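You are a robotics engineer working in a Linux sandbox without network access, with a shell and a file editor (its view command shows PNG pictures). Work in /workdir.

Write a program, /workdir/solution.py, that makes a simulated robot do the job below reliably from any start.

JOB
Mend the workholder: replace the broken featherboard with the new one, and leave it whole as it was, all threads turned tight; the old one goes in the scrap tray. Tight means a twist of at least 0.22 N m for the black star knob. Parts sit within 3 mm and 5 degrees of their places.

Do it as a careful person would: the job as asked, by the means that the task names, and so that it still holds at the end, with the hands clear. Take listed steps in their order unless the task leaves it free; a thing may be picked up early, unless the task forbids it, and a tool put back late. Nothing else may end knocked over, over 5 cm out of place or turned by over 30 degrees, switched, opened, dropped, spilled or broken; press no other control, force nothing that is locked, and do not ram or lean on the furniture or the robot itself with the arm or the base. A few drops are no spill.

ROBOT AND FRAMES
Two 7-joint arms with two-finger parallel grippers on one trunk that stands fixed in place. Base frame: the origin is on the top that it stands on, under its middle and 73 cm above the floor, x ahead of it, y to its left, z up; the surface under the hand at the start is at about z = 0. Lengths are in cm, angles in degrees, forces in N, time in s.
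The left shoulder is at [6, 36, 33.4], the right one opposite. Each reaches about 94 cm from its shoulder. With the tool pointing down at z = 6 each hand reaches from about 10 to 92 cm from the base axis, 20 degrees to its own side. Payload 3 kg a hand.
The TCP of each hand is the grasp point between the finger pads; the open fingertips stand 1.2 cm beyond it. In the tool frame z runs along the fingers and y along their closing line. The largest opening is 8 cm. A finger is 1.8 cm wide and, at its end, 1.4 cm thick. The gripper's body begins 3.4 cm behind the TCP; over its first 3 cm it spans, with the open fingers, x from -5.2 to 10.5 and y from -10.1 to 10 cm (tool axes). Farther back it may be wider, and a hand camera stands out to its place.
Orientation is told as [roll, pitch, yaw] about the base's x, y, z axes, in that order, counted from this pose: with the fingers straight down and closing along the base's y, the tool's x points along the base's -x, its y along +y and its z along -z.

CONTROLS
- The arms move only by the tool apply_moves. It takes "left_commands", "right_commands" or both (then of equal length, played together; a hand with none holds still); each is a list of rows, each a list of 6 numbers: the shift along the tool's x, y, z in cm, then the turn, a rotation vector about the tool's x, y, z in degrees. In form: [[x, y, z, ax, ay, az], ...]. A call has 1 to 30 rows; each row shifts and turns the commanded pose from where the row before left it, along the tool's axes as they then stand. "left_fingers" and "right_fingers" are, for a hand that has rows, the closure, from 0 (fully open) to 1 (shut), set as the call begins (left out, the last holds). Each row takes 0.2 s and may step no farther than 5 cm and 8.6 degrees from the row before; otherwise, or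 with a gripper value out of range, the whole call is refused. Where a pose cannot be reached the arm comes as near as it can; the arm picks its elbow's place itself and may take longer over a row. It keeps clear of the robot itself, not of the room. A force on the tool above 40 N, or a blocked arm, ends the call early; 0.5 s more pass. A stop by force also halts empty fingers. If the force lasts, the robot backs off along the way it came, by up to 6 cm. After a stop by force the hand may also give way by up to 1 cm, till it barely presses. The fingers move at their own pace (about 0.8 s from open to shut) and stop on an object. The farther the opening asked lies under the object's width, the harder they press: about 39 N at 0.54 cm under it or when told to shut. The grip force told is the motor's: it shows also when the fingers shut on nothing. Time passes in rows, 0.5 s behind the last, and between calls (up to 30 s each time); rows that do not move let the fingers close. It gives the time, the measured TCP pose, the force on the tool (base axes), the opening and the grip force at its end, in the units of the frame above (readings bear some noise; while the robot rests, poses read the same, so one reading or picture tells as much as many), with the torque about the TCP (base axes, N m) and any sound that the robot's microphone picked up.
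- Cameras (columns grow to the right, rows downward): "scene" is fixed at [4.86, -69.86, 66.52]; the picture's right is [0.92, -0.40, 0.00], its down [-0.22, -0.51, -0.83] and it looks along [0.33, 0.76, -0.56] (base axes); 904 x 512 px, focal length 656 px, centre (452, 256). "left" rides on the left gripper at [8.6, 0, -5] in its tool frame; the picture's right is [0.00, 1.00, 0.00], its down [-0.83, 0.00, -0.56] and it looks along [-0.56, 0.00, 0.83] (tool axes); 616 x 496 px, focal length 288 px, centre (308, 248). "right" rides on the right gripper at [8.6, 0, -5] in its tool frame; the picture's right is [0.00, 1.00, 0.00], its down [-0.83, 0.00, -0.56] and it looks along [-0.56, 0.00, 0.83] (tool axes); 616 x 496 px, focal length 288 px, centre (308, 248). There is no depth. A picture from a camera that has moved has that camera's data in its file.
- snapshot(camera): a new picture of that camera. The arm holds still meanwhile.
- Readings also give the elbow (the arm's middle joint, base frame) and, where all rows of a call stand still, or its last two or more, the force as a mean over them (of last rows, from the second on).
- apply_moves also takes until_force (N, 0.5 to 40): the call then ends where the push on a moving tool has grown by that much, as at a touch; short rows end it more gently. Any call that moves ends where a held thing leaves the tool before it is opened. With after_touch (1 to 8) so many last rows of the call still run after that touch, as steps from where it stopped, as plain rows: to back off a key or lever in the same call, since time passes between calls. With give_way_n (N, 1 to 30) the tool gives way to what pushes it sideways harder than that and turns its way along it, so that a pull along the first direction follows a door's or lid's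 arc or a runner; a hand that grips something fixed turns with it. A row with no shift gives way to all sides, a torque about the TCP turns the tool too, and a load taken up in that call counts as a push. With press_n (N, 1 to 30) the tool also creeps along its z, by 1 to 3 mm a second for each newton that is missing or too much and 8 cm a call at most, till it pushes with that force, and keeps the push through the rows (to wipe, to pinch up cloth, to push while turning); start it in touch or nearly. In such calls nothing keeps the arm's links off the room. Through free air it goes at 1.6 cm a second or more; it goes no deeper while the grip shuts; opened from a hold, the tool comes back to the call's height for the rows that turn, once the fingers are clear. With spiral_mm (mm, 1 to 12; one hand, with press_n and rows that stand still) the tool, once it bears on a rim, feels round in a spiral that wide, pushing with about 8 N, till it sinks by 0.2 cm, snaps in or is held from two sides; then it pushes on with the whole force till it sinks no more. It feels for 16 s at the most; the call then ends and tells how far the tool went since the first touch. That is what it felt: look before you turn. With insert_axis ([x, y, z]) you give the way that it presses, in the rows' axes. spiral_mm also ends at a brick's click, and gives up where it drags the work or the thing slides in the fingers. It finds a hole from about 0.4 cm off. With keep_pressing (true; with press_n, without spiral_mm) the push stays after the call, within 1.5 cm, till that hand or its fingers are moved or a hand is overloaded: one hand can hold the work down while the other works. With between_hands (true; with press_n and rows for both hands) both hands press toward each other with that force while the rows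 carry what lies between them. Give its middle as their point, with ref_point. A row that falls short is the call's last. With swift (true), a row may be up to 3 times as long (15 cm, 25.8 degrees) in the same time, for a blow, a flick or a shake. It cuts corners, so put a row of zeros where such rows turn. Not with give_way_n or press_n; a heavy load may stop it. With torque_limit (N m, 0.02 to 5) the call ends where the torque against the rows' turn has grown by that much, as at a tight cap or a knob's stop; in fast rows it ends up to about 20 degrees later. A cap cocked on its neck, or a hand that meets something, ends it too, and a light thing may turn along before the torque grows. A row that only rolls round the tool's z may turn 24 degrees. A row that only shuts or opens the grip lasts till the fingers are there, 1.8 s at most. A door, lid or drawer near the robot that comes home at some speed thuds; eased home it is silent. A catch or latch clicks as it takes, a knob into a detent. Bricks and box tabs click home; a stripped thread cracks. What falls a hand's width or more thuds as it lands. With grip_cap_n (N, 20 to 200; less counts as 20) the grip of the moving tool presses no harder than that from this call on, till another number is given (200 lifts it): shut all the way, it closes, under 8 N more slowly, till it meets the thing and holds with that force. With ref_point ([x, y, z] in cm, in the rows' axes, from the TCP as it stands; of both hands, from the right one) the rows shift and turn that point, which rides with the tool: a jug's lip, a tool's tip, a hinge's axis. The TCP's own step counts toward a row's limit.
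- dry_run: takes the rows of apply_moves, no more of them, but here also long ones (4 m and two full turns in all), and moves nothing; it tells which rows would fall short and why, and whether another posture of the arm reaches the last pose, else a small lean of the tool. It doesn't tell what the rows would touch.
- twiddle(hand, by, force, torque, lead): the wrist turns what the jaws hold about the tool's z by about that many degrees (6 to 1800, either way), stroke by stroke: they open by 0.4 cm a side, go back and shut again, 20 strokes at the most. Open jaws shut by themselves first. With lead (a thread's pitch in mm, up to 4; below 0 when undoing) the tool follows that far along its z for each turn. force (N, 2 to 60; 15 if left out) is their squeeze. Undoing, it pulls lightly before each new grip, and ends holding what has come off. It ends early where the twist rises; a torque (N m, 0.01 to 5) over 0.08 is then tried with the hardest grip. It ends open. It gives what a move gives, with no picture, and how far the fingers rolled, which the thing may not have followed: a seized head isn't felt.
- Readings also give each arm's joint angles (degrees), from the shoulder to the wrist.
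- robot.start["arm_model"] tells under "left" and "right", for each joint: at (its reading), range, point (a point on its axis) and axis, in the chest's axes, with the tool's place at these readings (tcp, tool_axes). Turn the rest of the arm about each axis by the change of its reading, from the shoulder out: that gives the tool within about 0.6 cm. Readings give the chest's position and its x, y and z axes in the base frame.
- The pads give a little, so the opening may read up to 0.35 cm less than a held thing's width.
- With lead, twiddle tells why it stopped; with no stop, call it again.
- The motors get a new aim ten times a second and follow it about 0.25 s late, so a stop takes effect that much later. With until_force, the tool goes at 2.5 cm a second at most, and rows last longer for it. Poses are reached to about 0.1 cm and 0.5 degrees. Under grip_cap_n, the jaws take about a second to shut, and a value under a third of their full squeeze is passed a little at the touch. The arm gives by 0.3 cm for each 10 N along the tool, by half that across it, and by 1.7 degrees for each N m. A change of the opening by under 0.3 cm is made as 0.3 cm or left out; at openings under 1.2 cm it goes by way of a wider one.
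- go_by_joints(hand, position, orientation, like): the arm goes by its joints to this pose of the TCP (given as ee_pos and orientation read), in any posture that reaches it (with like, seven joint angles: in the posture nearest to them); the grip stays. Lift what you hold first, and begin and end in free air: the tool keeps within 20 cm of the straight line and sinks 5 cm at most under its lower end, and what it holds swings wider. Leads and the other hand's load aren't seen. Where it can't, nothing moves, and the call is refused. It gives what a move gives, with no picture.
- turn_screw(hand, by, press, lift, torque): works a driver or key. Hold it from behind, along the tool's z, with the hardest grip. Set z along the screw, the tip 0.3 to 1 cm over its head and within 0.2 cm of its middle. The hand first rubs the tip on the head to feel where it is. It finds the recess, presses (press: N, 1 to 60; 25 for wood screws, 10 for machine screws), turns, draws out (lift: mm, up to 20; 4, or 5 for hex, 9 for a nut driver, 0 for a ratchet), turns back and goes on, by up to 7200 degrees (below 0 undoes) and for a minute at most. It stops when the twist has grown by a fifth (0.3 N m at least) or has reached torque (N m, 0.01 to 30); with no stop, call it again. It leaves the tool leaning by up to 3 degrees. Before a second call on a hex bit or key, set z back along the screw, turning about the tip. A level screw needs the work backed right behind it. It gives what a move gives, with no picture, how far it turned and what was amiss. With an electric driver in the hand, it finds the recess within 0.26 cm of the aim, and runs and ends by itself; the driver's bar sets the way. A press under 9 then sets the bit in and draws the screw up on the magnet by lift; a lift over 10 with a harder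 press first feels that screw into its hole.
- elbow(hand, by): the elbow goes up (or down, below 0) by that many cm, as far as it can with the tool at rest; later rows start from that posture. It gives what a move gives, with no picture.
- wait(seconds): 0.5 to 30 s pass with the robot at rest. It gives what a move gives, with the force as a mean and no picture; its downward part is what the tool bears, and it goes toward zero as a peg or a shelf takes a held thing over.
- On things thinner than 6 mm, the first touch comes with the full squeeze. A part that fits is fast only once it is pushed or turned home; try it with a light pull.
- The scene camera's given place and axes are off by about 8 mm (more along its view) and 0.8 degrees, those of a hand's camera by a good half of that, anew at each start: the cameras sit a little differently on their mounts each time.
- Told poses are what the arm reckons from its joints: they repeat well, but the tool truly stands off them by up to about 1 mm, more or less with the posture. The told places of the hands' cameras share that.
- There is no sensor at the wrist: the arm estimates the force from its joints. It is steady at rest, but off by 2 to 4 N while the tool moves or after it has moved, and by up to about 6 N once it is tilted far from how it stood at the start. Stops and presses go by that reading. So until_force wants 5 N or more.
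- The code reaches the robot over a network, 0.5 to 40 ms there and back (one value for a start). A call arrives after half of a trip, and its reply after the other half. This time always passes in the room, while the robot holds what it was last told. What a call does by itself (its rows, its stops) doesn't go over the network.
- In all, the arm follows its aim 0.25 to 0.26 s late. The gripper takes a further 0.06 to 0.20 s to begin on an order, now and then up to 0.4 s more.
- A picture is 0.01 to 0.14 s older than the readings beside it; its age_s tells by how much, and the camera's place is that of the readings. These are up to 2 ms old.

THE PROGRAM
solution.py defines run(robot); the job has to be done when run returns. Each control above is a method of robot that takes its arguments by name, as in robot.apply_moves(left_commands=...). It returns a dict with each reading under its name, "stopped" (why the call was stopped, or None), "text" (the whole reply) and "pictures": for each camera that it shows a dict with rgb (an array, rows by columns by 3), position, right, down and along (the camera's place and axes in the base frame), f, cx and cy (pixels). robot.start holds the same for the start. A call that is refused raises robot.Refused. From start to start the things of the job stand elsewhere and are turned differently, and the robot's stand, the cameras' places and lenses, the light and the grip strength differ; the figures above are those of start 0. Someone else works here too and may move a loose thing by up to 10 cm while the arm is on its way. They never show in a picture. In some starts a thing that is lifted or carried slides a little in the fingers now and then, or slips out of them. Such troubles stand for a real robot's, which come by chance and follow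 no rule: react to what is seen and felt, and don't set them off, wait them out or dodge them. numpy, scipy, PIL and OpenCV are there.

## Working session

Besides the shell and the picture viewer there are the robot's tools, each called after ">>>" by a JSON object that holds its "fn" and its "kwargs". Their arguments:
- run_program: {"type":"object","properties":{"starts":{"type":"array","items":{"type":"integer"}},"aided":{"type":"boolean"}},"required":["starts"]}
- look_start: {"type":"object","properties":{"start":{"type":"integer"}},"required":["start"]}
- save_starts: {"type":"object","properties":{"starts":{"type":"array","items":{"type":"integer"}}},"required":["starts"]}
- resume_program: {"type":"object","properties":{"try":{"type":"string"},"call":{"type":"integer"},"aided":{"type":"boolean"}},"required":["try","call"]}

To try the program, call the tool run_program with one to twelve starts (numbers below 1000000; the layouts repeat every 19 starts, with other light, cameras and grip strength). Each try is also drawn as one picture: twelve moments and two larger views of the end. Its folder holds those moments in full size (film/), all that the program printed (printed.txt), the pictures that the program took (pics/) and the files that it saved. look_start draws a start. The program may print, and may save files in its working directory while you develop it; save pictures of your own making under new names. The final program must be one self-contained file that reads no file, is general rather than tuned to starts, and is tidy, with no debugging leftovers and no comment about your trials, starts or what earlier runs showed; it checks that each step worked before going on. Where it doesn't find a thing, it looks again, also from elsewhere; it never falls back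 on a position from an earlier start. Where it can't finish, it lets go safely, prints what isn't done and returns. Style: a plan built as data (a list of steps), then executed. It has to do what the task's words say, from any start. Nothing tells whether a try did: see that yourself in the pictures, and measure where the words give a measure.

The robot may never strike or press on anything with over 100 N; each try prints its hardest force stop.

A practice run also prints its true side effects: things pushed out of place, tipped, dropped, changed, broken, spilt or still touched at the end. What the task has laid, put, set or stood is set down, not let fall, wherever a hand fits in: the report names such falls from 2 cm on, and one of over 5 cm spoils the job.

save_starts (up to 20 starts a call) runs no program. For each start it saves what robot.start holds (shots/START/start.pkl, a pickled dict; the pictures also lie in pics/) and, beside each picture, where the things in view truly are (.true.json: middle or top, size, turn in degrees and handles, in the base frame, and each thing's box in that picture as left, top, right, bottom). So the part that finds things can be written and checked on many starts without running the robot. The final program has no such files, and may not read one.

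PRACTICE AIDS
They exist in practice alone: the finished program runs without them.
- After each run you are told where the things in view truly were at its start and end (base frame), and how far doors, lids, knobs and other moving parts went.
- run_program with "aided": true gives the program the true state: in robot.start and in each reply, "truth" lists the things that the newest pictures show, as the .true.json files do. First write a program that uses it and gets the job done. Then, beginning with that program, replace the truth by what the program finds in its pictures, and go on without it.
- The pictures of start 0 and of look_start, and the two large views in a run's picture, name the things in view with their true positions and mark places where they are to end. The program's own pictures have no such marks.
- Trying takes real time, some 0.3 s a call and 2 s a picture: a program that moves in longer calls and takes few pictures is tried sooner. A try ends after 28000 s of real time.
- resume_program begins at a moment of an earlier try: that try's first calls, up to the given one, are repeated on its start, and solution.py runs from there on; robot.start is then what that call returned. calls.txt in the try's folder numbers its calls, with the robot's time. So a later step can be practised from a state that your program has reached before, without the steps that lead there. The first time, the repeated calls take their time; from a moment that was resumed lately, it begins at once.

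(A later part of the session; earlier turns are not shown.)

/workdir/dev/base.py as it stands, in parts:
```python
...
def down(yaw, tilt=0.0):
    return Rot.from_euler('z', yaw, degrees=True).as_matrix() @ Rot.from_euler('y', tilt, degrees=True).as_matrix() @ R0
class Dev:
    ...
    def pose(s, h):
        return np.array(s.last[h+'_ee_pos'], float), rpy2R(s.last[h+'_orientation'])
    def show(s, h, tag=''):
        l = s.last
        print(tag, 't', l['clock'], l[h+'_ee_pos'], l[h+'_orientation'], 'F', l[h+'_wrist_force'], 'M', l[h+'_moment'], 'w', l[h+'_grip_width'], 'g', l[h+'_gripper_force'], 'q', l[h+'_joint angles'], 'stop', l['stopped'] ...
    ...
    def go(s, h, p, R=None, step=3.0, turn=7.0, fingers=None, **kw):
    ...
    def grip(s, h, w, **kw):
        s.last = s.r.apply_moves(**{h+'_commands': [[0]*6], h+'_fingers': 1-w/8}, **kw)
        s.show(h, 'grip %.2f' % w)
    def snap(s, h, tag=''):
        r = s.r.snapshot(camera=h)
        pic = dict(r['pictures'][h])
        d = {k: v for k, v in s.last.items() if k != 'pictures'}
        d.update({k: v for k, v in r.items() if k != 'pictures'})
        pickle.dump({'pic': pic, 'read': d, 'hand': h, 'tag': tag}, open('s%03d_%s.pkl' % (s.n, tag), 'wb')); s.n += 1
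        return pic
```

>>> {"fn": "run_program", "kwargs": {"starts": [0], "aided": true}}

```text
start 0: the program ran to its end; ended at 23 s after 25 calls; force stops 0; side effects: none; picture: runs/002_start0/film.png
truly, at the start (base frame, cm): new featherboard middle [20.1, -15.5, 0.7], turned 40.0 degrees; walnut spacer middle [40.5, 5.5, 4.2], turned -90.0 degrees; orange featherboard middle [40.5, 2.1, 5.9], turned -90.0 degrees; thick brass washer middle [40.5, 9.5, 7.0], turned -90.0 degrees; thick brass washer middle [40.5, 1.5, 7.0], turned -90.0 degrees; black star knob middle [40.5, 9.5, 8.7], turned -90.0 degrees; black star knob middle [40.5, 1.5, 8.7], turned -90.0 degrees; broken featherboard middle [40.5, 2.1, 2.5], turned -90.0 degrees; feather scrap top [48.2, 34.5, 0.4], turned -74.0 degrees; scrap tray middle [48.2, 34.5, 1.5], turned -74.0 degrees; featherboard leaflet middle [66.5, 2.3, 13.3], turned -92.0 degrees
truly, at the end (base frame, cm): new featherboard middle [20.1, -15.5, 0.7], turned 40.0 degrees; walnut spacer middle [40.5, 5.5, 4.2], turned -90.0 degrees; orange featherboard middle [40.5, 2.1, 5.9], turned -90.0 degrees; thick brass washer middle [40.5, 9.5, 7.0], turned -90.0 degrees; thick brass washer middle [40.5, 1.5, 7.0], turned -90.0 degrees; black star knob middle [40.5, 9.5, 8.7], turned -90.0 degrees; black star knob middle [40.5, 1.5, 8.7], turned -90.0 degrees; broken featherboard middle [40.5, 2.1, 2.5], turned -90.0 degrees; feather scrap top [48.2, 34.5, 0.4], turned -74.0 degrees; featherboard leaflet middle [66.5, 2.3, 13.3], turned -92.0 degrees
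M [0.21, 0.1, 0.08] w 8.0 g 0.1 q [9.9, 1.2, 32.4, 144.8, -1.4, 34.0, 43.6] stop None
go [40.5  5.  15. ] t 9.8 [40.51, 5.06, 14.93] [-0.3, 0.1, -89.9] F [0.7, 0.7, 1.2] M [0.08, 0.04, 0.07] w 8.0 g 0.2 q [6.7, 5.5, 34.5, 144.3, -5.8, 31.6, -43.9] stop None
go [40.5 -3.  15. ] t 10.9 [40.49, -3.01, 15.0] [0.1, 0.1, -89.9] F [0.7, 0.6, 1.1] M [0.12, 0.14, 0.14] w 8.0 g 0.0 q [13.8, 14.6, 34.0, 133.0, -14.3, 35.6, -31.3] stop None
go [40.5  5.  17. ] t 14.1 [40.55, 5.09, 17.01] [-0.4, -0.2, -0.1] F [-0.2, -0.3, 1.0] M [0.19, 0.06, 0.09] w 8.0 g 0.1 q [16.0, 1.6, 25.7, 144.5, -0.9, 33.7, 42.3] stop None
go [36.5  3.  11. ] t 15.4 [36.38, 3.04, 10.97] [0.0, -19.7, -0.1] F [0.3, 0.2, 1.9] M [0.25, 0.07, 0.22] w 8.0 g 0.2 q [33.4, 8.6, 10.5, 149.0, -62.8, 16.9, 103.3] stop None
go [36  5 20] t 16.7 [35.99, 4.89, 19.95] [0.0, -0.1, 0.0] F [0.4, -0.3, 1.7] M [0.23, 0.14, -0.21] w 8.0 g 0.1 q [30.6, -7.5, 15.8, 149.1, 3.2, 38.1, 43.7] stop None
go [ 20.1 -15.5  15. ] t 19.1 [20.09, -15.48, 14.97] [0.3, 0.0, -50.1] F [0.6, 0.9, 1.9] M [0.12, 0.12, 0.04] w 8.0 g 0.1 q [46.0, 15.8, 28.3, 130.3, -13.0, 36.5, 33.8] stop None
go [ 20.1 -15.5   6. ] t 20.3 [20.1, -15.53, 6.01] [-0.2, 0.1, -49.9] F [0.9, 0.6, 1.0] M [0.13, 0.16, 0.26] w 8.0 g 0.0 q [50.7, 28.1, 21.7, 128.9, -22.5, 26.5, 40.5] stop None
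go [30.1  0.  30. ] t 23.1 [30.06, 0.1, 29.98] [-0.2, 0.1, 0.1] F [-0.5, 1.0, 0.5] M [0.06, 0.03, 0.13] w 8.0 g 0.1 q [35.3, -18.9, 20.1, 142.8, 8.0, 55.2, 50.0] stop None
left 1 dict_keys(['stopped', 'text', 'every row is in reach', 'truth', 'pictures']) every row is in reach
left -1 dict_keys(['stopped', 'text', 'left hand would fall short', 'truth', 'pictures']) left hand would fall short: row 12, 13, 14, 15, 16, 17, 18, 19, 20, 21, 22, 23, 24, 25, 26, 27, 28, 29 (row 12: the arm would meet the robot's body; short by 0.0 cm and 12.0 degrees; another posture of the arm reaches the last pose)
right 1 dict_keys(['stopped', 'text', 'right hand would fall short', 'truth', 'pictures']) right hand would fall short: row 15, 16, 17, 18, 19, 20, 21, 22, 23, 24, 25, 26, 27, 28, 29, 30 (row 15: the arm would meet the other arm; short by 0.0 cm and 10.0 degrees; another posture of the arm reaches the last pose)
right -1 dict_keys(['stopped', 'text', 'right hand would fall short', 'truth', 'pictures']) right hand would fall short: row 27, 28, 29, 30 (row 27: joint 2, 7 at its end (1 is at the shoulder); short by 0.2 cm and 7.0 degrees; another posture of the arm reaches the last pose)
```

```bash
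cd /workdir/runs/002_start0; ls . pics; cat printed.txt | cut -c1-400 | head -70; cat calls.txt | cut -c1-200
```

```text
.:
calls.txt
film
film.png
pics
printed.txt
s000_a.pkl
s001_leaf.pkl
s002_b.pkl
s003_c.pkl
s004_d.pkl
s005_e.pkl
s006_new.pkl
s007_new2.pkl
solution.py

pics:
000_left.json
000_left.png
000_right.json
000_right.png
000_scene.json
000_scene.png
002_left.json
002_left.png
004_left.json
004_left.png
007_left.json
007_left.png
009_left.json
009_left.png
011_left.json
011_left.png
014_left.json
014_left.png
017_left.json
017_left.png
021_left.json
021_left.png
023_left.json
023_left.png
/workdir/runs/002_start0 ['Refused', '_answer', '_n', 'start']
dict_keys(['stopped', 'text', 'clock', 'left_ee_pos', 'left_orientation', 'left_wrist_force', 'left_moment', 'left_grip_width', 'left_gripper_force', 'left_joint angles', 'left_elbow', 'right_ee_pos', 'right_orientation', 'right_wrist_force', 'right_moment', 'right_grip_width', 'right_gripper_force', 'right_joint angles', 'right_elbow', 'chest position', 'chest axes', 'truth', 'pictures', 'arm_mod
go [38 20 34] t 2.0 [37.95, 20.02, 34.02] [0.0, -0.1, 0.0] F [0.4, 0.2, -0.1] M [0.19, 0.12, 0.0] w 8.0 g 0.1 q [13.7, -35.5, 11.8, 150.6, 7.5, 64.5, 20.1] stop None
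1.7878496646881104
clock: 2.0
left_ee_pos: [37.95, 20.02, 34.02]
left_orientation: [0.0, -0.1, 0.0]
left_wrist_force: [0.4, 0.2, -0.1]
left_moment: [0.19, 0.12, 0.0]
left_grip_width: 8.0
left_gripper_force: 0.1
left_joint angles: [13.7, -35.5, 11.8, 150.6, 7.5, 64.5, 20.1]
left_elbow: [-5.79, 37.1, 63.8]
right_ee_pos: [64.25, -24.98, 33.97]
right_orientation: [0.0, 0.0, 0.1]
right_wrist_force: [-0.2, -0.2, 0.0]
right_moment: [0.06, 0.0, -0.01]
right_grip_width: 8.0
right_gripper_force: 0.3
right_joint angles: [6.1, 7.4, 4.8, 107.9, -0.7, 64.7, 11.1]
right_elbow: [18.13, -33.98, 63.72]
left joints allow a turn about the tool's z of: [290.0, -130.0]
chest position: [-0.01, 0.0, 33.42]
chest axes: [[1.0, 0.0001, 0.0], [-0.0001, 1.0, 0.0], [0.0, 0.0, 1.0]]
dict_keys(['stopped', 'text', 'clock', 'left_ee_pos', 'left_orientation', 'left_wrist_force', 'left_moment', 'left_grip_width', 'left_gripper_force', 'left_joint angles', 'left_elbow', 'right_ee_pos', 'right_orientation', 'right_wrist_force', 'right_moment', 'right_grip_width', 'right_gripper_force', 'right_joint angles', 'right_elbow', "left joints allow a turn about the tool's z of", 'chest posi
0.984508752822876
taken dict_keys(['stopped', 'text', 'taken', 'truth', 'pictures'])
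go [36  5 32] t 3.8 [36.02, 5.0, 31.98] [0.1, 0.0, 0.0] F [1.4, 1.7, 0.8] M [-0.07, 0.07, 0.14] w 8.0 g 0.0 q [18.4, -21.4, 26.1, 140.8, 10.7, 59.1, 37.4] stop None
go [45  5 26] t 5.1 [44.98, 5.01, 25.97] [0.0, -19.9, -0.1] F [0.4, 0.4, 1.3] M [0.11, 0.19, 0.01] w 8.0 g 0.0 q [6.6, -9.9, 33.8, 144.7, -15.2, 29.1, 53.0] stop None
go [40  5 17] t 6.5 [40.0, 4.93, 17.04] [0.0, -0.2, 0.1] F [0.7, -0.8, 2.0] M [0.21, 0.1, 0.08] w 8.0 g 0.1 q [9.9, 1.2, 32.4, 144.8, -1.4, 34.0, 43.6] stop None
go [40.5  5.  15. ] t 9.8 [40.51, 5.06, 14.93] [-0.3, 0.1, -89.9] F [0.7, 0.7, 1.2] M [0.08, 0.04, 0.07] w 8.0 g 0.2 q [6.7, 5.5, 34.5, 144.3, -5.8, 31.6, -43.9] stop None
go [40.5 -3.  15. ] t 10.9 [40.49, -3.01, 15.0] [0.1, 0.1, -89.9] F [0.7, 0.6, 1.1] M [0.12, 0.14, 0.14] w 8.0 g 0.0 q [13.8, 14.6, 34.0, 133.0, -14.3, 35.6, -31.3] stop None
go [40.5  5.  17. ] t 14.1 [40.55, 5.09, 17.01] [-0.4, -0.2, -0.1] F [-0.2, -0.3, 1.0] M [0.19, 0.06, 0.09] w 8.0 g 0.1 q [16.0, 1.6, 25.7, 144.5, -0.9, 33.7, 42.3] stop None
go [36.5  3.  11. ] t 15.4 [36.38, 3.04, 10.97] [0.0, -19.7, -0.1] F [0.3, 0.2, 1.9] M [0.25, 0.07, 0.22] w 8.0 g 0.2 q [33.4, 8.6, 10.5, 149.0, -62.8, 16.9, 103.3] stop None
go [36  5 20] t 16.7 [35.99, 4.89, 19.95] [0.0, -0.1, 0.0] F [0.4, -0.3, 1.7] M [0.23, 0.14, -0.21] w 8.0 g 0.1 q [30.6, -7.5, 15.8, 149.1, 3.2, 38.1, 43.7] stop None
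go [ 20.1 -15.5  15. ] t 19.1 [20.09, -15.48, 14.97] [0.3, 0.0, -50.1] F [0.6, 0.9, 1.9] M [0.12, 0.12, 0.04] w 8.0 g 0.1 q [46.0, 15.8, 28.3, 130.3, -13.0, 36.5, 33.8] stop None
go [ 20.1 -15.5   6. ] t 20.3 [20.1, -15.53, 6.01] [-0.2, 0.1, -49.9] F [0.9, 0.6, 1.0] M [0.13, 0.16, 0.26] w 8.0 g 0.0 q [50.7, 28.1, 21.7, 128.9, -22.5, 26.5, 40.5] stop None
go [30.1  0.  30. ] t 23.1 [30.06, 0.1, 29.98] [-0.2, 0.1, 0.1] F [-0.5, 1.0, 0.5] M [0.06, 0.03, 0.13] w 8.0 g 0.1 q [35.3, -18.9, 20.1, 142.8, 8.0, 55.2, 50.0] stop None
left 1 dict_keys(['stopped', 'text', 'every row is in reach', 'truth', 'pictures']) every row is in reach
left -1 dict_keys(['stopped', 'text', 'left hand would fall short', 'truth', 'pictures']) left hand would fall short: row 12, 13, 14, 15, 16, 17, 18, 19, 20, 21, 22, 23, 24, 25, 26, 27, 28, 29 (row 12: the arm would meet the robot's body; short by 0.0 cm and 12.0 degrees; another posture of the arm reaches the last pose)
right 1 dict_keys(['stopped', 'text', 'right hand would fall short', 'truth', 'pictures']) right hand would fall short: row 15, 16, 17, 18, 19, 20, 21, 22, 23, 24, 25, 26, 27, 28, 29, 30 (row 15: the arm would meet the other arm; short by 0.0 cm and 10.0 degrees; another posture of the arm reaches the last pose)
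right -1 dict_keys(['stopped', 'text', 'right hand would fall short', 'truth', 'pictures']) right hand would fall short: row 27, 28, 29, 30 (row 27: joint 2, 7 at its end (1 is at the shoulder); short by 0.2 cm and 7.0 degrees; another posture of the arm reaches the last pose)
1 2.0 s apply_moves
2 2.0 s snapshot
3 3.8 s apply_moves
4 3.8 s snapshot
5 5.1 s apply_moves
6 5.1 s snapshot
7 6.5 s apply_moves
8 6.5 s snapshot
9 9.8 s apply_moves
10 9.8 s snapshot
11 10.9 s apply_moves
12 11.0 s snapshot
13 14.1 s apply_moves
14 15.4 s apply_moves
15 15.4 s snapshot
16 16.7 s apply_moves
17 19.1 s apply_moves
18 19.1 s snapshot
19 20.3 s apply_moves
20 20.3 s snapshot
21 23.1 s apply_moves
22 23.1 s dry_run
23 23.1 s dry_run
24 23.2 s dry_run
25 23.2 s dry_run
```

View /workdir/runs/002_start0/film.png

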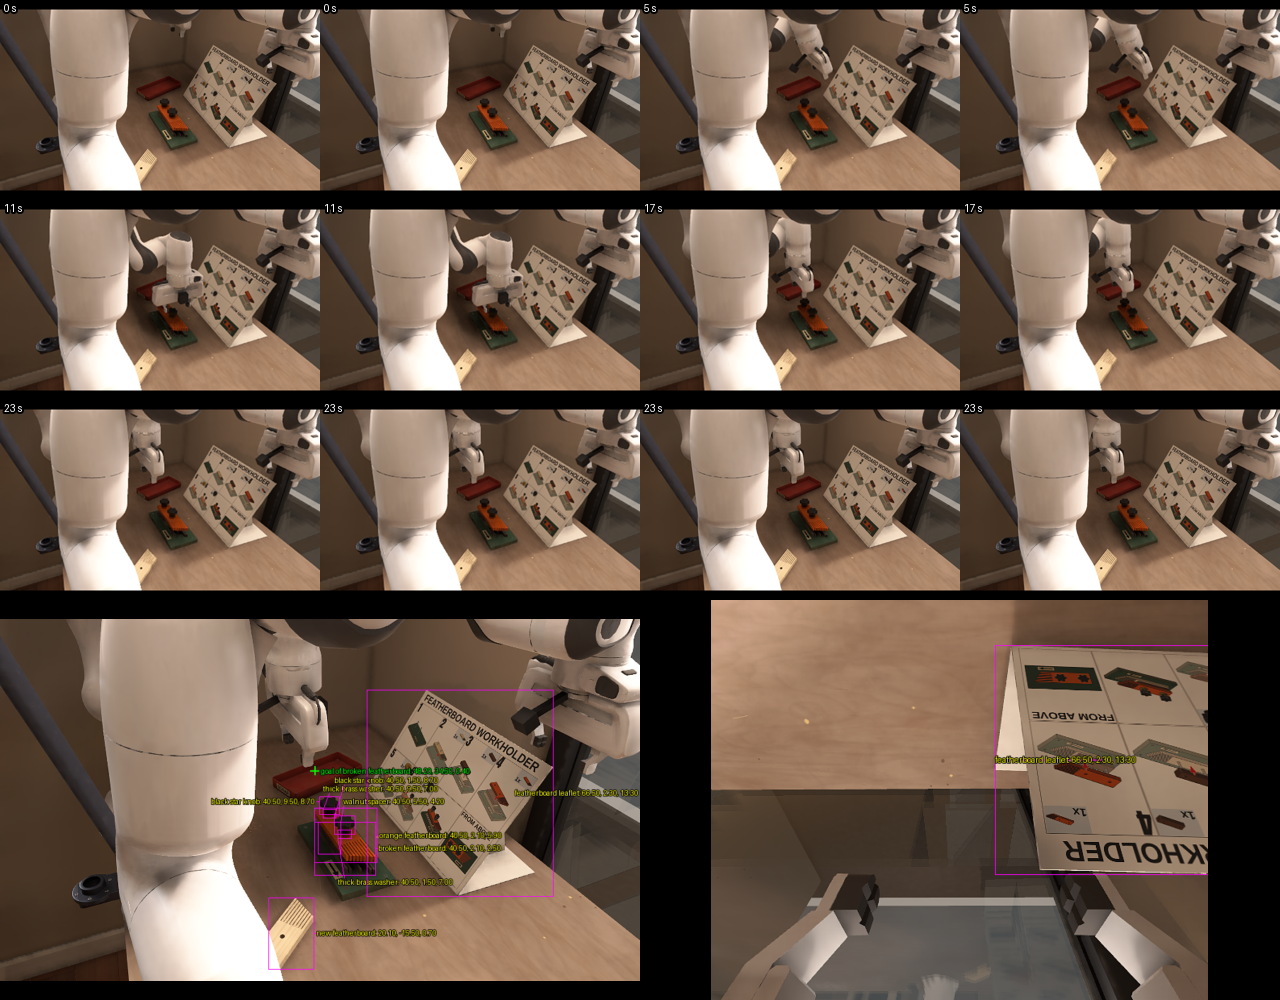

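```bash
cd /workdir; cat > dev/mont.py <<'EOF'
import sys, glob
from PIL import Image, ImageDraw
out=sys.argv[1]; cols=int(sys.argv[2]); sc=float(sys.argv[3]); fs=sys.argv[4:]
ims=[]
for f in fs:
    if f.endswith('.pkl'):
        import pickle
        im=Image.fromarray(pickle.load(open(f,'rb'))['pic']['rgb'])
    else: im=Image.open(f).convert('RGB')
    im=im.resize((int(im.width*sc),int(im.height*sc)),Image.LANCZOS); ImageDraw.Draw(im).text((3,3),'/'.join(f.split('/')[-3:]),fill=(255,255,0)); ims.append(im)
w=max(i.width for i in ims); h=max(i.height for i in ims)
W=Image.new('RGB',(w*cols,h*((len(ims)+cols-1)//cols)))
for j,im in enumerate(ims): W.paste(im,((j%cols)*w,(j//cols)*h))
W.save(out)
EOF
python3 dev/mont.py m.png 3 1 runs/002_start0/pics/0{02,04,07,09,11,14,17,21,23}_left.png
```

```text
(no output)
```

View /workdir/m.png

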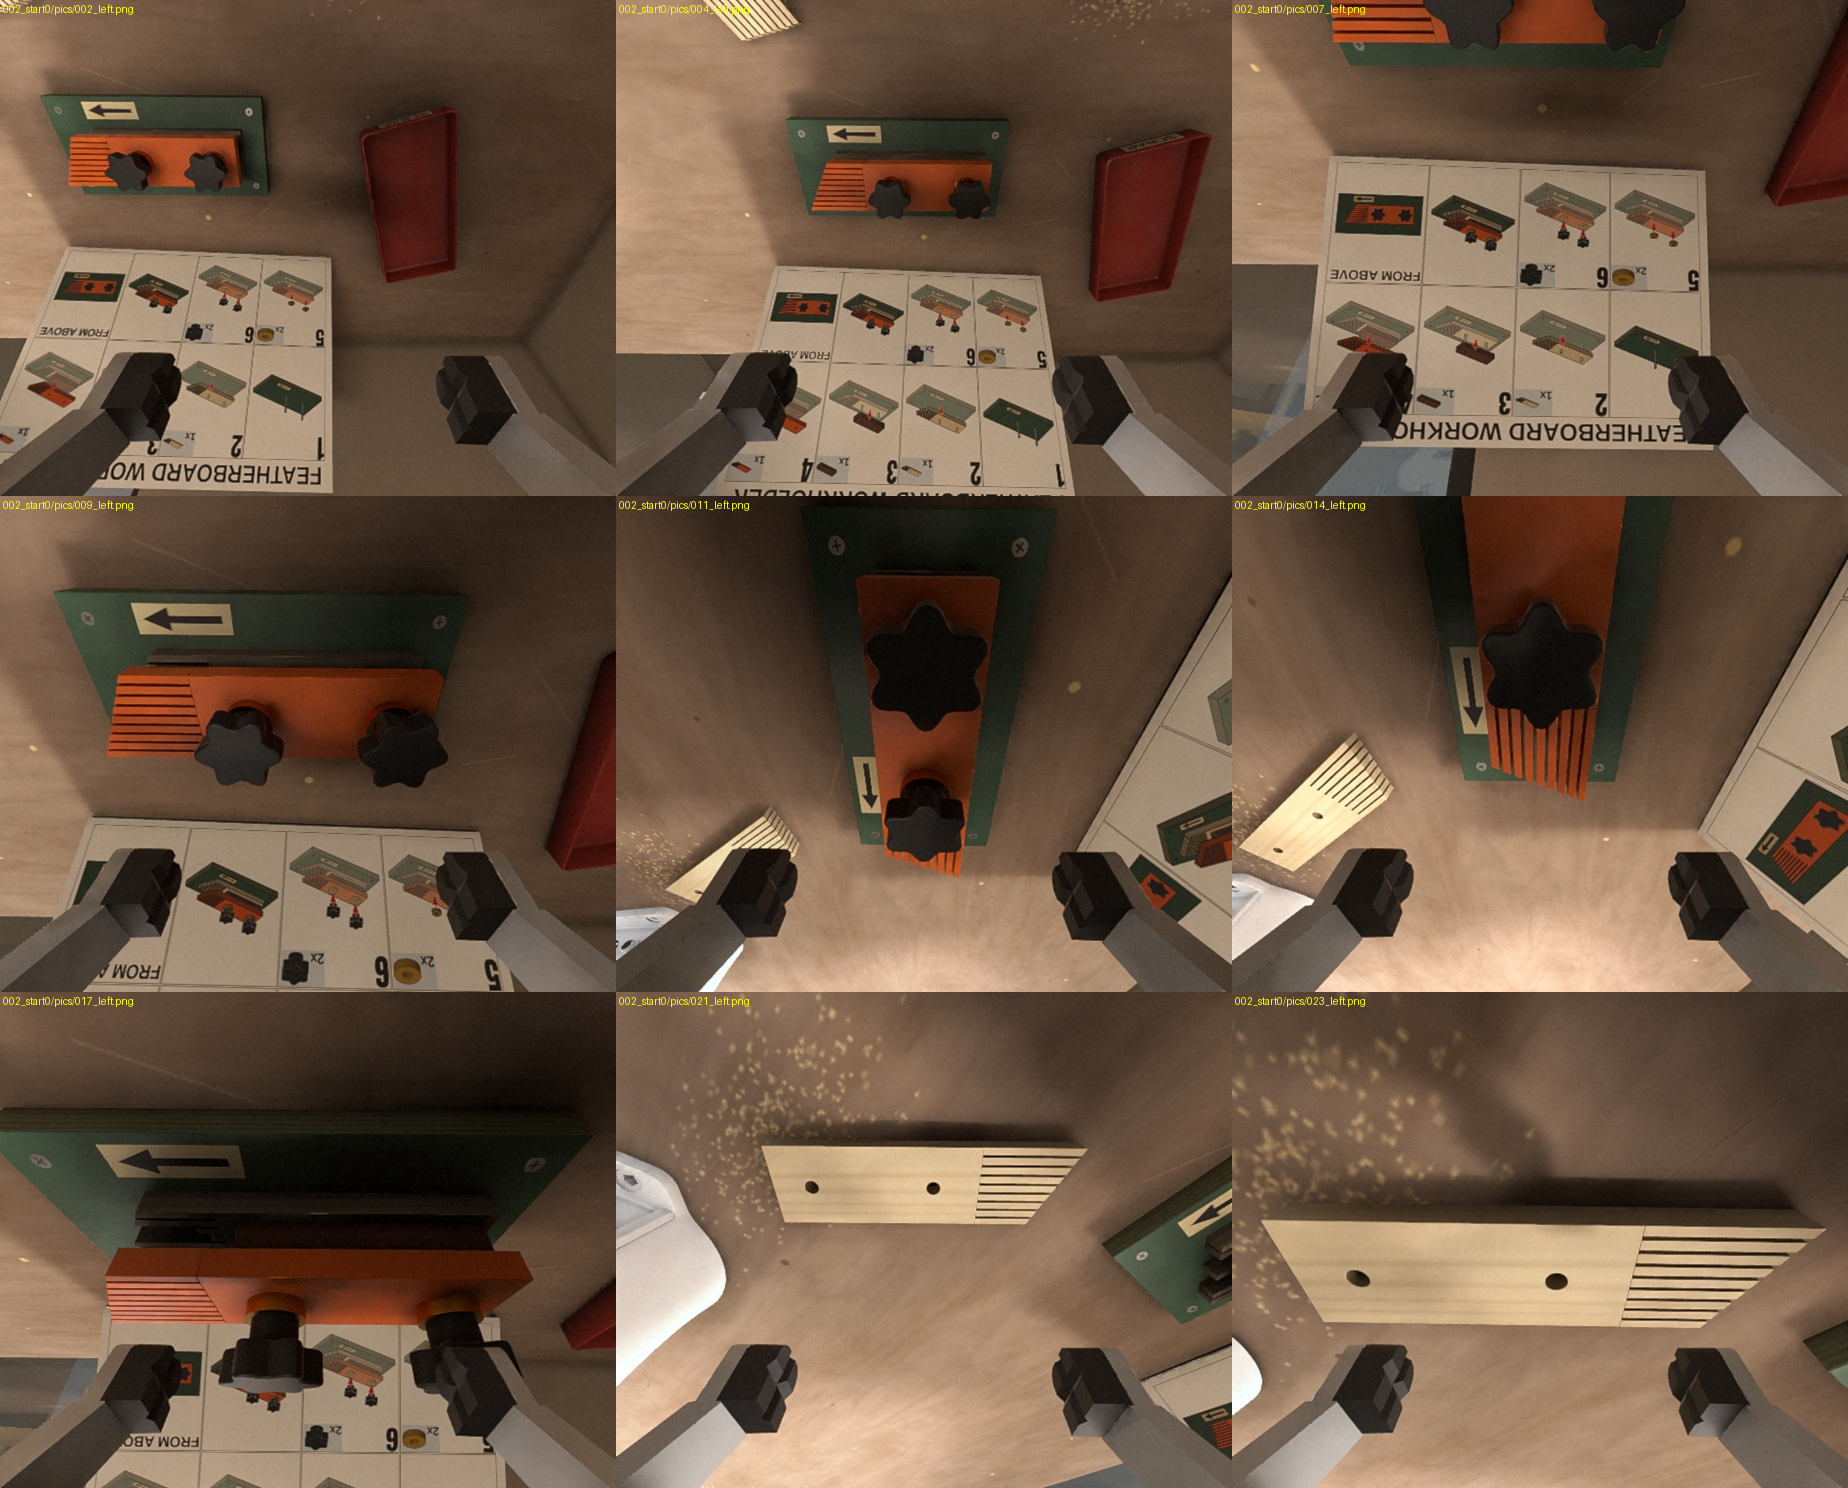

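```bash
cd /workdir; cat >> dev/base.py <<'EOF'
    def truth(s, names=None):
        for o in s.last.get('truth', []):
            if names is None or any(n in o['name'] for n in names): print('    T', {k: v for k, v in o.items() if k not in ('box', 'size')})
    def extra(s):
        print('   X', [l for l in s.last['text'].split('\n') if not l.startswith(('left_', 'right_', 'chest', 'clock'))])
    def call(s, name, h, **kw):
        t = time.time()
        s.last = getattr(s.r, name)(**kw); s.show(h, '%s %s (%.1fs)' % (name, {k: v for k, v in kw.items() if 'commands' not in k}, time.time()-t)); s.extra()
        return s.last
EOF
cat > dev/e2.py <<'EOF'
def run(robot):
    d = Dev(robot)
    h='left'
    d.go(h, [40.5, 1.5, 20], down(-90))
    d.grip(h, 5.5)
    d.go(h, [40.5, 1.5, 12], down(-90))
    d.go(h, [40.5, 1.5, 9.6], down(-90), step=1)
    d.snap(h,'pre')
    d.grip(h, 0, grip_cap_n=40); d.snap(h,'grip')
    for i in range(8):
        d.call('twiddle', h, hand=h, by=-360, force=30, lead=-1.25, torque=1.0)
        d.snap(h,'tw'); d.truth(['knob'])
        if d.last[h+'_gripper_force']>5: break
    p,R = d.pose(h)
    d.go(h, p+[0,0,3], R, step=0.5, until_force=10); d.snap(h,'lift'); d.truth(['knob'])
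EOF
cat dev/base.py dev/e2.py > solution.py
```

```text
(no output)
```

>>> {"fn": "run_program", "kwargs": {"starts": [0], "aided": true}}

```text
start 0: the program ran to its end; ended at 227 s after 23 calls; force stops 0; side effects: feather knob1 is still touched; picture: runs/003_start0/film.png
truly, at the start (base frame, cm): new featherboard middle [20.1, -15.5, 0.7], turned 40.0 degrees; walnut spacer middle [40.5, 5.5, 4.2], turned -90.0 degrees; orange featherboard middle [40.5, 2.1, 5.9], turned -90.0 degrees; thick brass washer middle [40.5, 9.5, 7.0], turned -90.0 degrees; thick brass washer middle [40.5, 1.5, 7.0], turned -90.0 degrees; black star knob middle [40.5, 9.5, 8.7], turned -90.0 degrees; black star knob middle [40.5, 1.5, 8.7], turned -90.0 degrees; broken featherboard middle [40.5, 2.1, 2.5], turned -90.0 degrees; feather scrap top [48.2, 34.5, 0.4], turned -74.0 degrees; scrap tray middle [48.2, 34.5, 1.5], turned -74.0 degrees; featherboard leaflet middle [66.5, 2.3, 13.3], turned -92.0 degrees
truly, at the end (base frame, cm): new featherboard middle [20.1, -15.5, 0.7], turned 40.0 degrees; walnut spacer middle [40.5, 5.5, 4.2], turned -90.0 degrees; orange featherboard middle [40.5, 2.1, 5.9], turned -90.0 degrees; thick brass washer middle [40.5, 9.5, 7.0], turned -90.0 degrees; thick brass washer middle [40.5, 1.5, 7.0], turned -90.0 degrees; black star knob middle [40.5, 9.5, 8.7], turned -90.0 degrees; black star knob middle [40.5, 1.5, 13.0], turned 90.0 degrees; broken featherboard middle [40.5, 2.1, 2.5], turned -90.0 degrees; featherboard leaflet middle [66.5, 2.3, 13.3], turned -92.0 degrees; scrap tray middle [48.2, 34.5, 1.5], turned -74.0 degrees
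37.6 [40.5, 1.47, 10.09] [0.1, -0.2, 90.6] F [0.4, 0.8, 0.9] M [0.17, -0.01, 0.04] w 5.75 g 0.0 q [84.2, 18.8, -36.4, 138.7, 23.8, 28.2, 118.7] stop None
   X ['fingers rolled: -360.0', 'strokes: 3']
    T {'name': 'black star knob', 'centre': [40.5, 9.5, 8.7], 'yaw': -90.0, 'tilt': 0, 'foot_top_z': [7.4, 10.1]}
    T {'name': 'black star knob', 'centre': [40.5, 1.5, 9.2], 'yaw': -89.0, 'tilt': 0, 'foot_top_z': [7.9, 10.6]}
twiddle {'hand': 'left', 'by': -360, 'force': 30, 'lead': -1.25, 'torque': 1.0} (39.8s) t 172.1 [40.51, 1.56, 10.18] [-0.1, 0.3, 90.2] F [0.3, 0.4, 1.4] M [0.08, -0.02, 0.06] w 5.75 g 0.0 q [82.8, 18.1, -35.0, 139.2, 23.0, 27.4, 118.7] stop None
   X ['fingers rolled: -360.0', 'strokes: 3']
    T {'name': 'black star knob', 'centre': [40.5, 9.5, 8.7], 'yaw': -90.0, 'tilt': 0, 'foot_top_z': [7.4, 10.1]}
    T {'name': 'black star knob', 'centre': [40.5, 1.5, 9.4], 'yaw': -90.0, 'tilt': 0, 'foot_top_z': [8.0, 10.7]}
twiddle {'hand': 'left', 'by': -360, 'force': 30, 'lead': -1.25, 'torque': 1.0} (42.5s) t 206.5 [40.49, 1.51, 10.31] [0.1, -0.2, 90.4] F [1.6, 0.0, 0.1] M [-0.04, 0.06, -0.08] w 5.75 g 0.0 q [83.6, 18.2, -35.9, 138.9, 22.6, 28.3, 119.3] stop None
   X ['fingers rolled: -360.0', 'strokes: 3']
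    T {'name': 'black star knob', 'centre': [40.5, 9.5, 8.7], 'yaw': -90.0, 'tilt': 0, 'foot_top_z': [7.4, 10.1]}
    T {'name': 'black star knob', 'centre': [40.5, 1.5, 9.5], 'yaw': -90.0, 'tilt': 0, 'foot_top_z': [8.1, 10.8]}
twiddle {'hand': 'left', 'by': -360, 'force': 30, 'lead': -1.25, 'torque': 1.0} (24.9s) t 224.9 [40.48, 1.52, 10.82] [0.2, -0.4, 90.4] F [0.2, -0.5, -0.5] M [0.19, -0.2, 0.03] w 3.76 g 26.3 q [85.6, 17.8, -38.0, 138.8, 22.4, 29.3, 119.4] stop it has come off its thread and is still held
   X ['fingers rolled: -180.0', 'strokes: 2', 'stopped: it has come off its thread and is still held']
    T {'name': 'black star knob', 'centre': [40.5, 9.5, 8.7], 'yaw': -90.0, 'tilt': 0, 'foot_top_z': [7.4, 10.1]}
    T {'name': 'black star knob', 'centre': [40.5, 1.5, 10.0], 'yaw': 90.0, 'tilt': 1, 'foot_top_z': [8.6, 11.4]}
go [40.48  1.52 13.82] t 226.6 [40.49, 1.55, 13.87] [0.2, -0.3, 90.4] F [0.5, -0.5, 0.5] M [0.09, 0.03, 0.07] w 3.74 g 38.6 q [100.5, 16.2, -53.4, 138.8, 23.5, 34.0, 118.7] stop None
    T {'name': 'black star knob', 'centre': [40.5, 9.5, 8.7], 'yaw': -90.0, 'tilt': 0, 'foot_top_z': [7.4, 10.1]}
    T {'name': 'black star knob', 'centre': [40.5, 1.5, 13.0], 'yaw': 90.0, 'tilt': 1, 'foot_top_z': [11.6, 14.4]}
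```

```bash
cd /workdir; cut -c1-330 runs/003_start0/printed.txt | head -24; python3 dev/mont.py m.png 3 1 runs/003_start0/s00{0,1,2}*.pkl runs/003_start0/s0{08,09,10}*.pkl 2>&1 | tail -1; ls runs/003_start0
```

```text
go [40.5  1.5 20. ] t 3.5 [40.5, 1.48, 20.06] [0.2, 0.0, -89.9] F [0.9, 1.1, 0.8] M [0.07, 0.03, 0.06] w 8.0 g 0.0 q [26.7, 1.3, 18.3, 138.7, -0.9, 40.0, -44.2] stop None
grip 5.50 t 4.6 [40.5, 1.5, 20.05] [0.2, 0.0, -89.9] F [0.6, 1.1, 0.9] M [0.07, 0.0, 0.06] w 5.5 g 0.2 q [26.7, 1.3, 18.3, 138.7, -0.9, 40.0, -44.2] stop None
go [40.5  1.5 12. ] t 5.8 [40.55, 1.52, 11.99] [-0.2, -0.2, -89.9] F [0.5, 1.2, -0.2] M [0.03, 0.08, 0.08] w 5.5 g 0.1 q [27.0, 12.5, 17.0, 139.8, -7.0, 28.5, -40.1] stop None
go [40.5  1.5  9.6] t 6.9 [40.47, 1.48, 9.67] [-0.1, 0.1, -90.2] F [0.5, 1.2, 1.3] M [0.01, 0.07, 0.25] w 5.5 g 0.1 q [28.0, 16.0, 15.7, 139.5, -10.0, 25.6, -38.0] stop None
grip 0.00 t 8.6 [40.48, 1.49, 9.68] [-0.1, 0.1, -90.2] F [0.5, 1.3, 1.4] M [0.0, 0.1, 0.28] w 3.74 g 38.8 q [28.0, 16.0, 15.7, 139.5, -10.0, 25.6, -38.0] stop None
twiddle {'hand': 'left', 'by': -360, 'force': 30, 'lead': -1.25, 'torque': 1.0} (44.3s) t 33.7 [40.5, 1.54, 9.81] [0.0, 0.3, 90.0] F [0.6, -0.6, 0.6] M [0.28, 0.1, 0.03] w 5.75 g 0.1 q [79.4, 18.1, -31.8, 139.2, 21.7, 26.8, 119.3] stop None
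   X ['fingers rolled: -360.0', 'strokes: 3']
    T {'name': 'black star knob', 'centre': [40.5, 9.5, 8.7], 'yaw': -90.0, 'tilt': 0, 'foot_top_z': [7.4, 10.1]}
    T {'name': 'black star knob', 'centre': [40.5, 1.5, 8.9], 'yaw': -90.0, 'tilt': 0, 'foot_top_z': [7.5, 10.2]}
twiddle {'hand': 'left', 'by': -360, 'force': 30, 'lead': -1.25, 'torque': 1.0} (56.1s) t 68.5 [40.48, 1.46, 9.86] [0.0, -0.2, 90.2] F [0.1, 1.1, 1.0] M [0.13, 0.02, -0.02] w 5.75 g 0.0 q [83.0, 18.9, -35.1, 138.8, 23.4, 27.7, 118.6] stop None
   X ['fingers rolled: -360.0', 'strokes: 3']
    T {'name': 'black star knob', 'centre': [40.5, 9.5, 8.7], 'yaw': -90.0, 'tilt': 0, 'foot_top_z': [7.4, 10.1]}
    T {'name': 'black star knob', 'centre': [40.5, 1.5, 9.0], 'yaw': -90.0, 'tilt': 0, 'foot_top_z': [7.6, 10.3]}
twiddle {'hand': 'left', 'by': -360, 'force': 30, 'lead': -1.25, 'torque': 1.0} (42.0s) t 103.0 [40.48, 1.49, 9.97] [0.1, 0.2, 90.3] F [-0.2, 0.1, 1.2] M [0.33, -0.13, -0.01] w 5.75 g 0.2 q [81.2, 18.3, -33.4, 139.0, 22.7, 27.3, 119.1] stop None
   X ['fingers rolled: -360.0', 'strokes: 3']
    T {'name': 'black star knob', 'centre': [40.5, 9.5, 8.7], 'yaw': -90.0, 'tilt': 0, 'foot_top_z': [7.4, 10.1]}
    T {'name': 'black star knob', 'centre': [40.5, 1.5, 9.1], 'yaw': -90.0, 'tilt': 0, 'foot_top_z': [7.8, 10.5]}
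twiddle {'hand': 'left', 'by': -360, 'force': 30, 'lead': -1.25, 'torque': 1.0} (40.7s) t 137.6 [40.5, 1.47, 10.09] [0.1, -0.2, 90.6] F [0.4, 0.8, 0.9] M [0.17, -0.01, 0.04] w 5.75 g 0.0 q [84.2, 18.8, -36.4, 138.7, 23.8, 28.2, 118.7] stop None
   X ['fingers rolled: -360.0', 'strokes: 3']
    T {'name': 'black star knob', 'centre': [40.5, 9.5, 8.7], 'yaw': -90.0, 'tilt': 0, 'foot_top_z': [7.4, 10.1]}
    T {'name': 'black star knob', 'centre': [40.5, 1.5, 9.2], 'yaw': -89.0, 'tilt': 0, 'foot_top_z': [7.9, 10.6]}
twiddle {'hand': 'left', 'by': -360, 'force': 30, 'lead': -1.25, 'torque': 1.0} (39.8s) t 172.1 [40.51, 1.56, 10.18] [-0.1, 0.3, 90.2] F [0.3, 0.4, 1.4] M [0.08, -0.02, 0.06] w 5.75 g 0.0 q [82.8, 18.1, -35.0, 139.2, 23.0, 27.4, 118.7] stop None
   X ['fingers rolled: -360.0', 'strokes: 3']
    T {'name': 'black star knob', 'centre': [40.5, 9.5, 8.7], 'yaw': -90.0, 'tilt': 0, 'foot_top_z': [7.4, 10.1]}
FileNotFoundError: [Errno 2] No such file or directory: 'runs/003_start0/s010*.pkl'
calls.txt
film
film.png
pics
printed.txt
s000_pre.pkl
s001_grip.pkl
s002_tw.pkl
s003_tw.pkl
s004_tw.pkl
s005_tw.pkl
s006_tw.pkl
s007_tw.pkl
s008_tw.pkl
s009_lift.pkl
solution.py
```

```bash
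cd /workdir; python3 dev/mont.py m.png 2 1 runs/003_start0/s00{0,1,2,9}*.pkl
```

```text
(no output)
```

View /workdir/m.png

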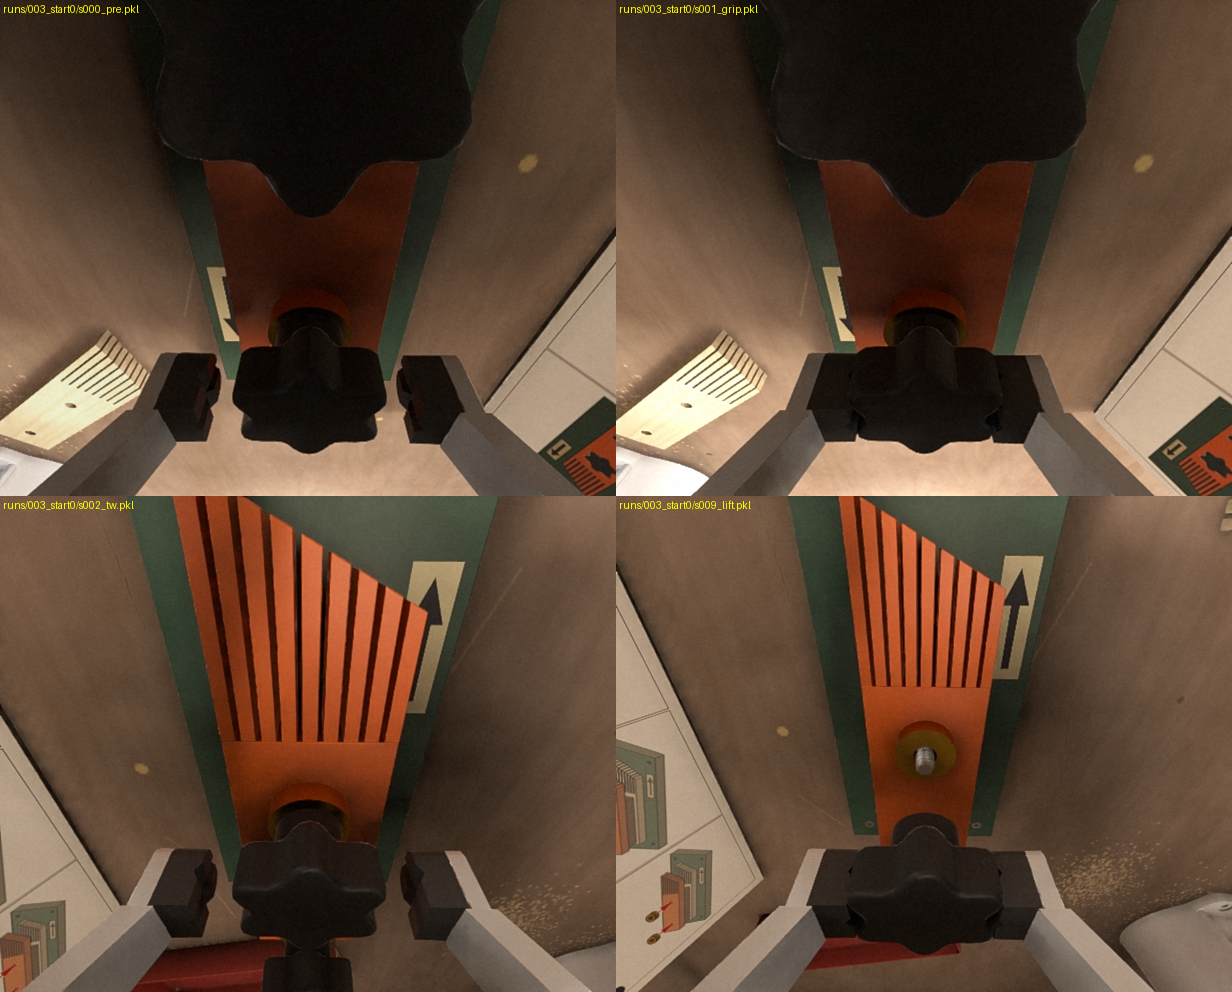

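```bash
cd /workdir; cat > dev/e3.py <<'EOF'
def run(robot):
    d = Dev(robot)
    h='left'
    def put(p, R, z):
        d.go(h, [p[0],p[1],z+2], R)
        d.go(h, [p[0],p[1],z-1], R, step=0.3, until_force=6)
    d.go(h, [40.5, 1.5, 16], down(90))
    d.go(h, [35, 5, 16], down(0))
    d.go(h, [26, 10, 16], down(0))
    put([26,10], down(0), 2.2); d.grip(h, 5.5); d.go(h, [26,10,8]); d.snap(h,'knobtable'); d.truth(['knob'])
    d.go(h, [26, 10, 16])
    d.go(h, [40.5, 9.5, 16], down(-120))
    d.go(h, [40.5, 9.5, 16], down(-210))
    d.go(h, [40.5, 9.5, 9.6], down(-210), step=1)
    d.snap(h,'pre')
    z=9.6
    for i in range(12):
        d.call('apply_moves', h, left_commands=[[0]*6], left_fingers=1.0, grip_cap_n=30)
        d.call('apply_moves', h, left_commands=[[0,0,-0.125/15,0,0,-24]]*10)
        d.call('apply_moves', h, left_commands=[[0,0,-0.15,0,0,0]]); 
        if i>=8:
            d.snap(h,'tw'); d.truth(['knob'])
        d.call('apply_moves', h, left_commands=[[0,0,0.15,0,0,0]]); 
        if i==9: break
        d.call('apply_moves', h, left_commands=[[0]*6], left_fingers=1-5.4/8)
        d.call('apply_moves', h, left_commands=[[0,0,0,0,0,24]]*10)
    p,R = d.pose(h)
    d.go(h, p+[0,0,3], R, step=0.5, until_force=10); d.snap(h,'lift'); d.truth(['knob'])
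EOF
cat dev/base.py dev/e3.py > solution.py
```

```text
(no output)
```

>>> {"fn": "resume_program", "kwargs": {"try": "003_start0", "call": 23, "aided": true}}

```text
start 0: the program ran to its end; ended at 342 s after 75 calls; force stops 0; side effects: feather knob0 is still touched; picture: runs/004_start0/film.png
truly, at the start (base frame, cm): new featherboard middle [20.1, -15.5, 0.7], turned 40.0 degrees; walnut spacer middle [40.5, 5.5, 4.2], turned -90.0 degrees; orange featherboard middle [40.5, 2.1, 5.9], turned -90.0 degrees; thick brass washer middle [40.5, 9.5, 7.0], turned -90.0 degrees; thick brass washer middle [40.5, 1.5, 7.0], turned -90.0 degrees; black star knob middle [40.5, 9.5, 8.7], turned -90.0 degrees; black star knob middle [40.5, 1.5, 8.7], turned -90.0 degrees; broken featherboard middle [40.5, 2.1, 2.5], turned -90.0 degrees; feather scrap top [48.2, 34.5, 0.4], turned -74.0 degrees; scrap tray middle [48.2, 34.5, 1.5], turned -74.0 degrees; featherboard leaflet middle [66.5, 2.3, 13.3], turned -92.0 degrees
truly, at the end (base frame, cm): new featherboard middle [20.1, -15.5, 0.7], turned 40.0 degrees; walnut spacer middle [40.5, 5.5, 4.2], turned -90.0 degrees; orange featherboard middle [40.5, 2.1, 5.9], turned -90.0 degrees; thick brass washer middle [40.5, 9.5, 7.0], turned -90.0 degrees; thick brass washer middle [40.5, 1.5, 7.0], turned -90.0 degrees; black star knob middle [40.6, 9.6, 12.6], turned 150.0 degrees; black star knob middle [26.0, 10.0, 1.4], turned 0.0 degrees; broken featherboard middle [40.5, 2.1, 2.5], turned -90.0 degrees; feather scrap top [48.2, 34.5, 0.4], turned -74.0 degrees; featherboard leaflet middle [66.5, 2.3, 13.3], turned -92.0 degrees; scrap tray middle [48.2, 34.5, 1.5], turned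 -74.0 degrees
moves {} (0.9s) t 331.2 [40.38, 9.44, 10.55] [0.0, 0.1, 30.3] F [-5.9, -3.0, 0.6] M [-0.02, 0.23, -0.09] w 3.76 g 26.6 q [141.5, -26.9, -111.1, 146.3, -49.3, 33.7, 102.5] stop None
   X ["left joints allow a turn about the tool's z of: [320.0, -30.0]"]
apply_moves {'left_fingers': 0.32499999999999996} (1.2s) t 332.5 [40.39, 9.44, 10.55] [0.0, 0.1, 30.5] F [0.3, 0.4, 0.5] M [0.13, 0.11, -0.08] w 5.35 g 0.1 q [141.6, -26.8, -111.1, 146.3, -49.3, 33.6, 102.8] stop None
   X ["left joints allow a turn about the tool's z of: [320.0, -30.0]"]
apply_moves {} (1.8s) t 335.0 [40.62, 9.6, 10.57] [0.0, 0.0, 149.6] F [0.6, 1.1, 1.0] M [-0.05, -0.11, 0.09] w 5.35 g 0.1 q [129.5, -59.7, -99.0, 142.9, -77.1, 61.0, -123.7] stop None
   X ["left joints allow a turn about the tool's z of: [80.0, -270.0]"]
apply_moves {'left_fingers': 1.0, 'grip_cap_n': 30} (1.6s) t 336.6 [40.56, 9.48, 10.57] [0.0, 0.0, 150.0] F [-1.2, -1.0, 1.5] M [-0.04, -0.04, 0.12] w 3.76 g 26.8 q [129.7, -59.6, -99.0, 142.9, -77.0, 60.9, -123.2] stop None
   X ["left joints allow a turn about the tool's z of: [80.0, -270.0]"]
apply_moves {} (4.2s) t 339.1 [40.5, 9.5, 10.66] [0.1, 0.2, 30.2] F [-3.3, -2.8, 1.2] M [0.02, 0.25, 0.11] w 3.76 g 27.0 q [140.7, -27.5, -110.3, 146.2, -49.8, 34.3, 102.6] stop None
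   X ["left joints allow a turn about the tool's z of: [320.0, -30.0]"]
apply_moves {} (0.9s) t 339.8 [40.5, 9.51, 10.73] [0.1, 0.2, 30.1] F [-4.0, -2.9, 2.0] M [0.01, 0.21, 0.05] w 3.76 g 27.1 q [140.6, -27.4, -110.1, 146.2, -49.6, 34.4, 102.5] stop None
   X ["left joints allow a turn about the tool's z of: [320.0, -30.0]"]
    T {'name': 'black star knob', 'centre': [40.5, 9.5, 9.6], 'yaw': 150.0, 'tilt': 0, 'foot_top_z': [8.3, 11.0]}
    T {'name': 'black star knob', 'centre': [26.0, 10.0, 1.4], 'yaw': 0.0, 'tilt': 0, 'foot_top_z': [0.0, 2.7]}
apply_moves {} (1.1s) t 340.5 [40.5, 9.52, 10.73] [0.0, 0.3, 30.1] F [-5.1, -4.5, 1.8] M [-0.03, 0.23, 0.04] w 3.76 g 26.4 q [140.4, -27.5, -110.1, 146.2, -49.6, 34.3, 102.4] stop None
   X ["left joints allow a turn about the tool's z of: [320.0, -30.0]"]
go [40.5   9.52 13.73] t 342.3 [40.6, 9.61, 13.64] [0.1, 0.0, 30.1] F [0.3, 0.7, 1.0] M [-0.1, 0.07, -0.07] w 3.76 g 27.2 q [131.4, -25.3, -99.6, 147.0, -44.3, 37.3, 98.8] stop None
    T {'name': 'black star knob', 'centre': [40.6, 9.6, 12.6], 'yaw': 150.0, 'tilt': 0, 'foot_top_z': [11.2, 13.9]}
    T {'name': 'black star knob', 'centre': [26.0, 10.0, 1.4], 'yaw': 0.0, 'tilt': 0, 'foot_top_z': [0.0, 2.7]}
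```

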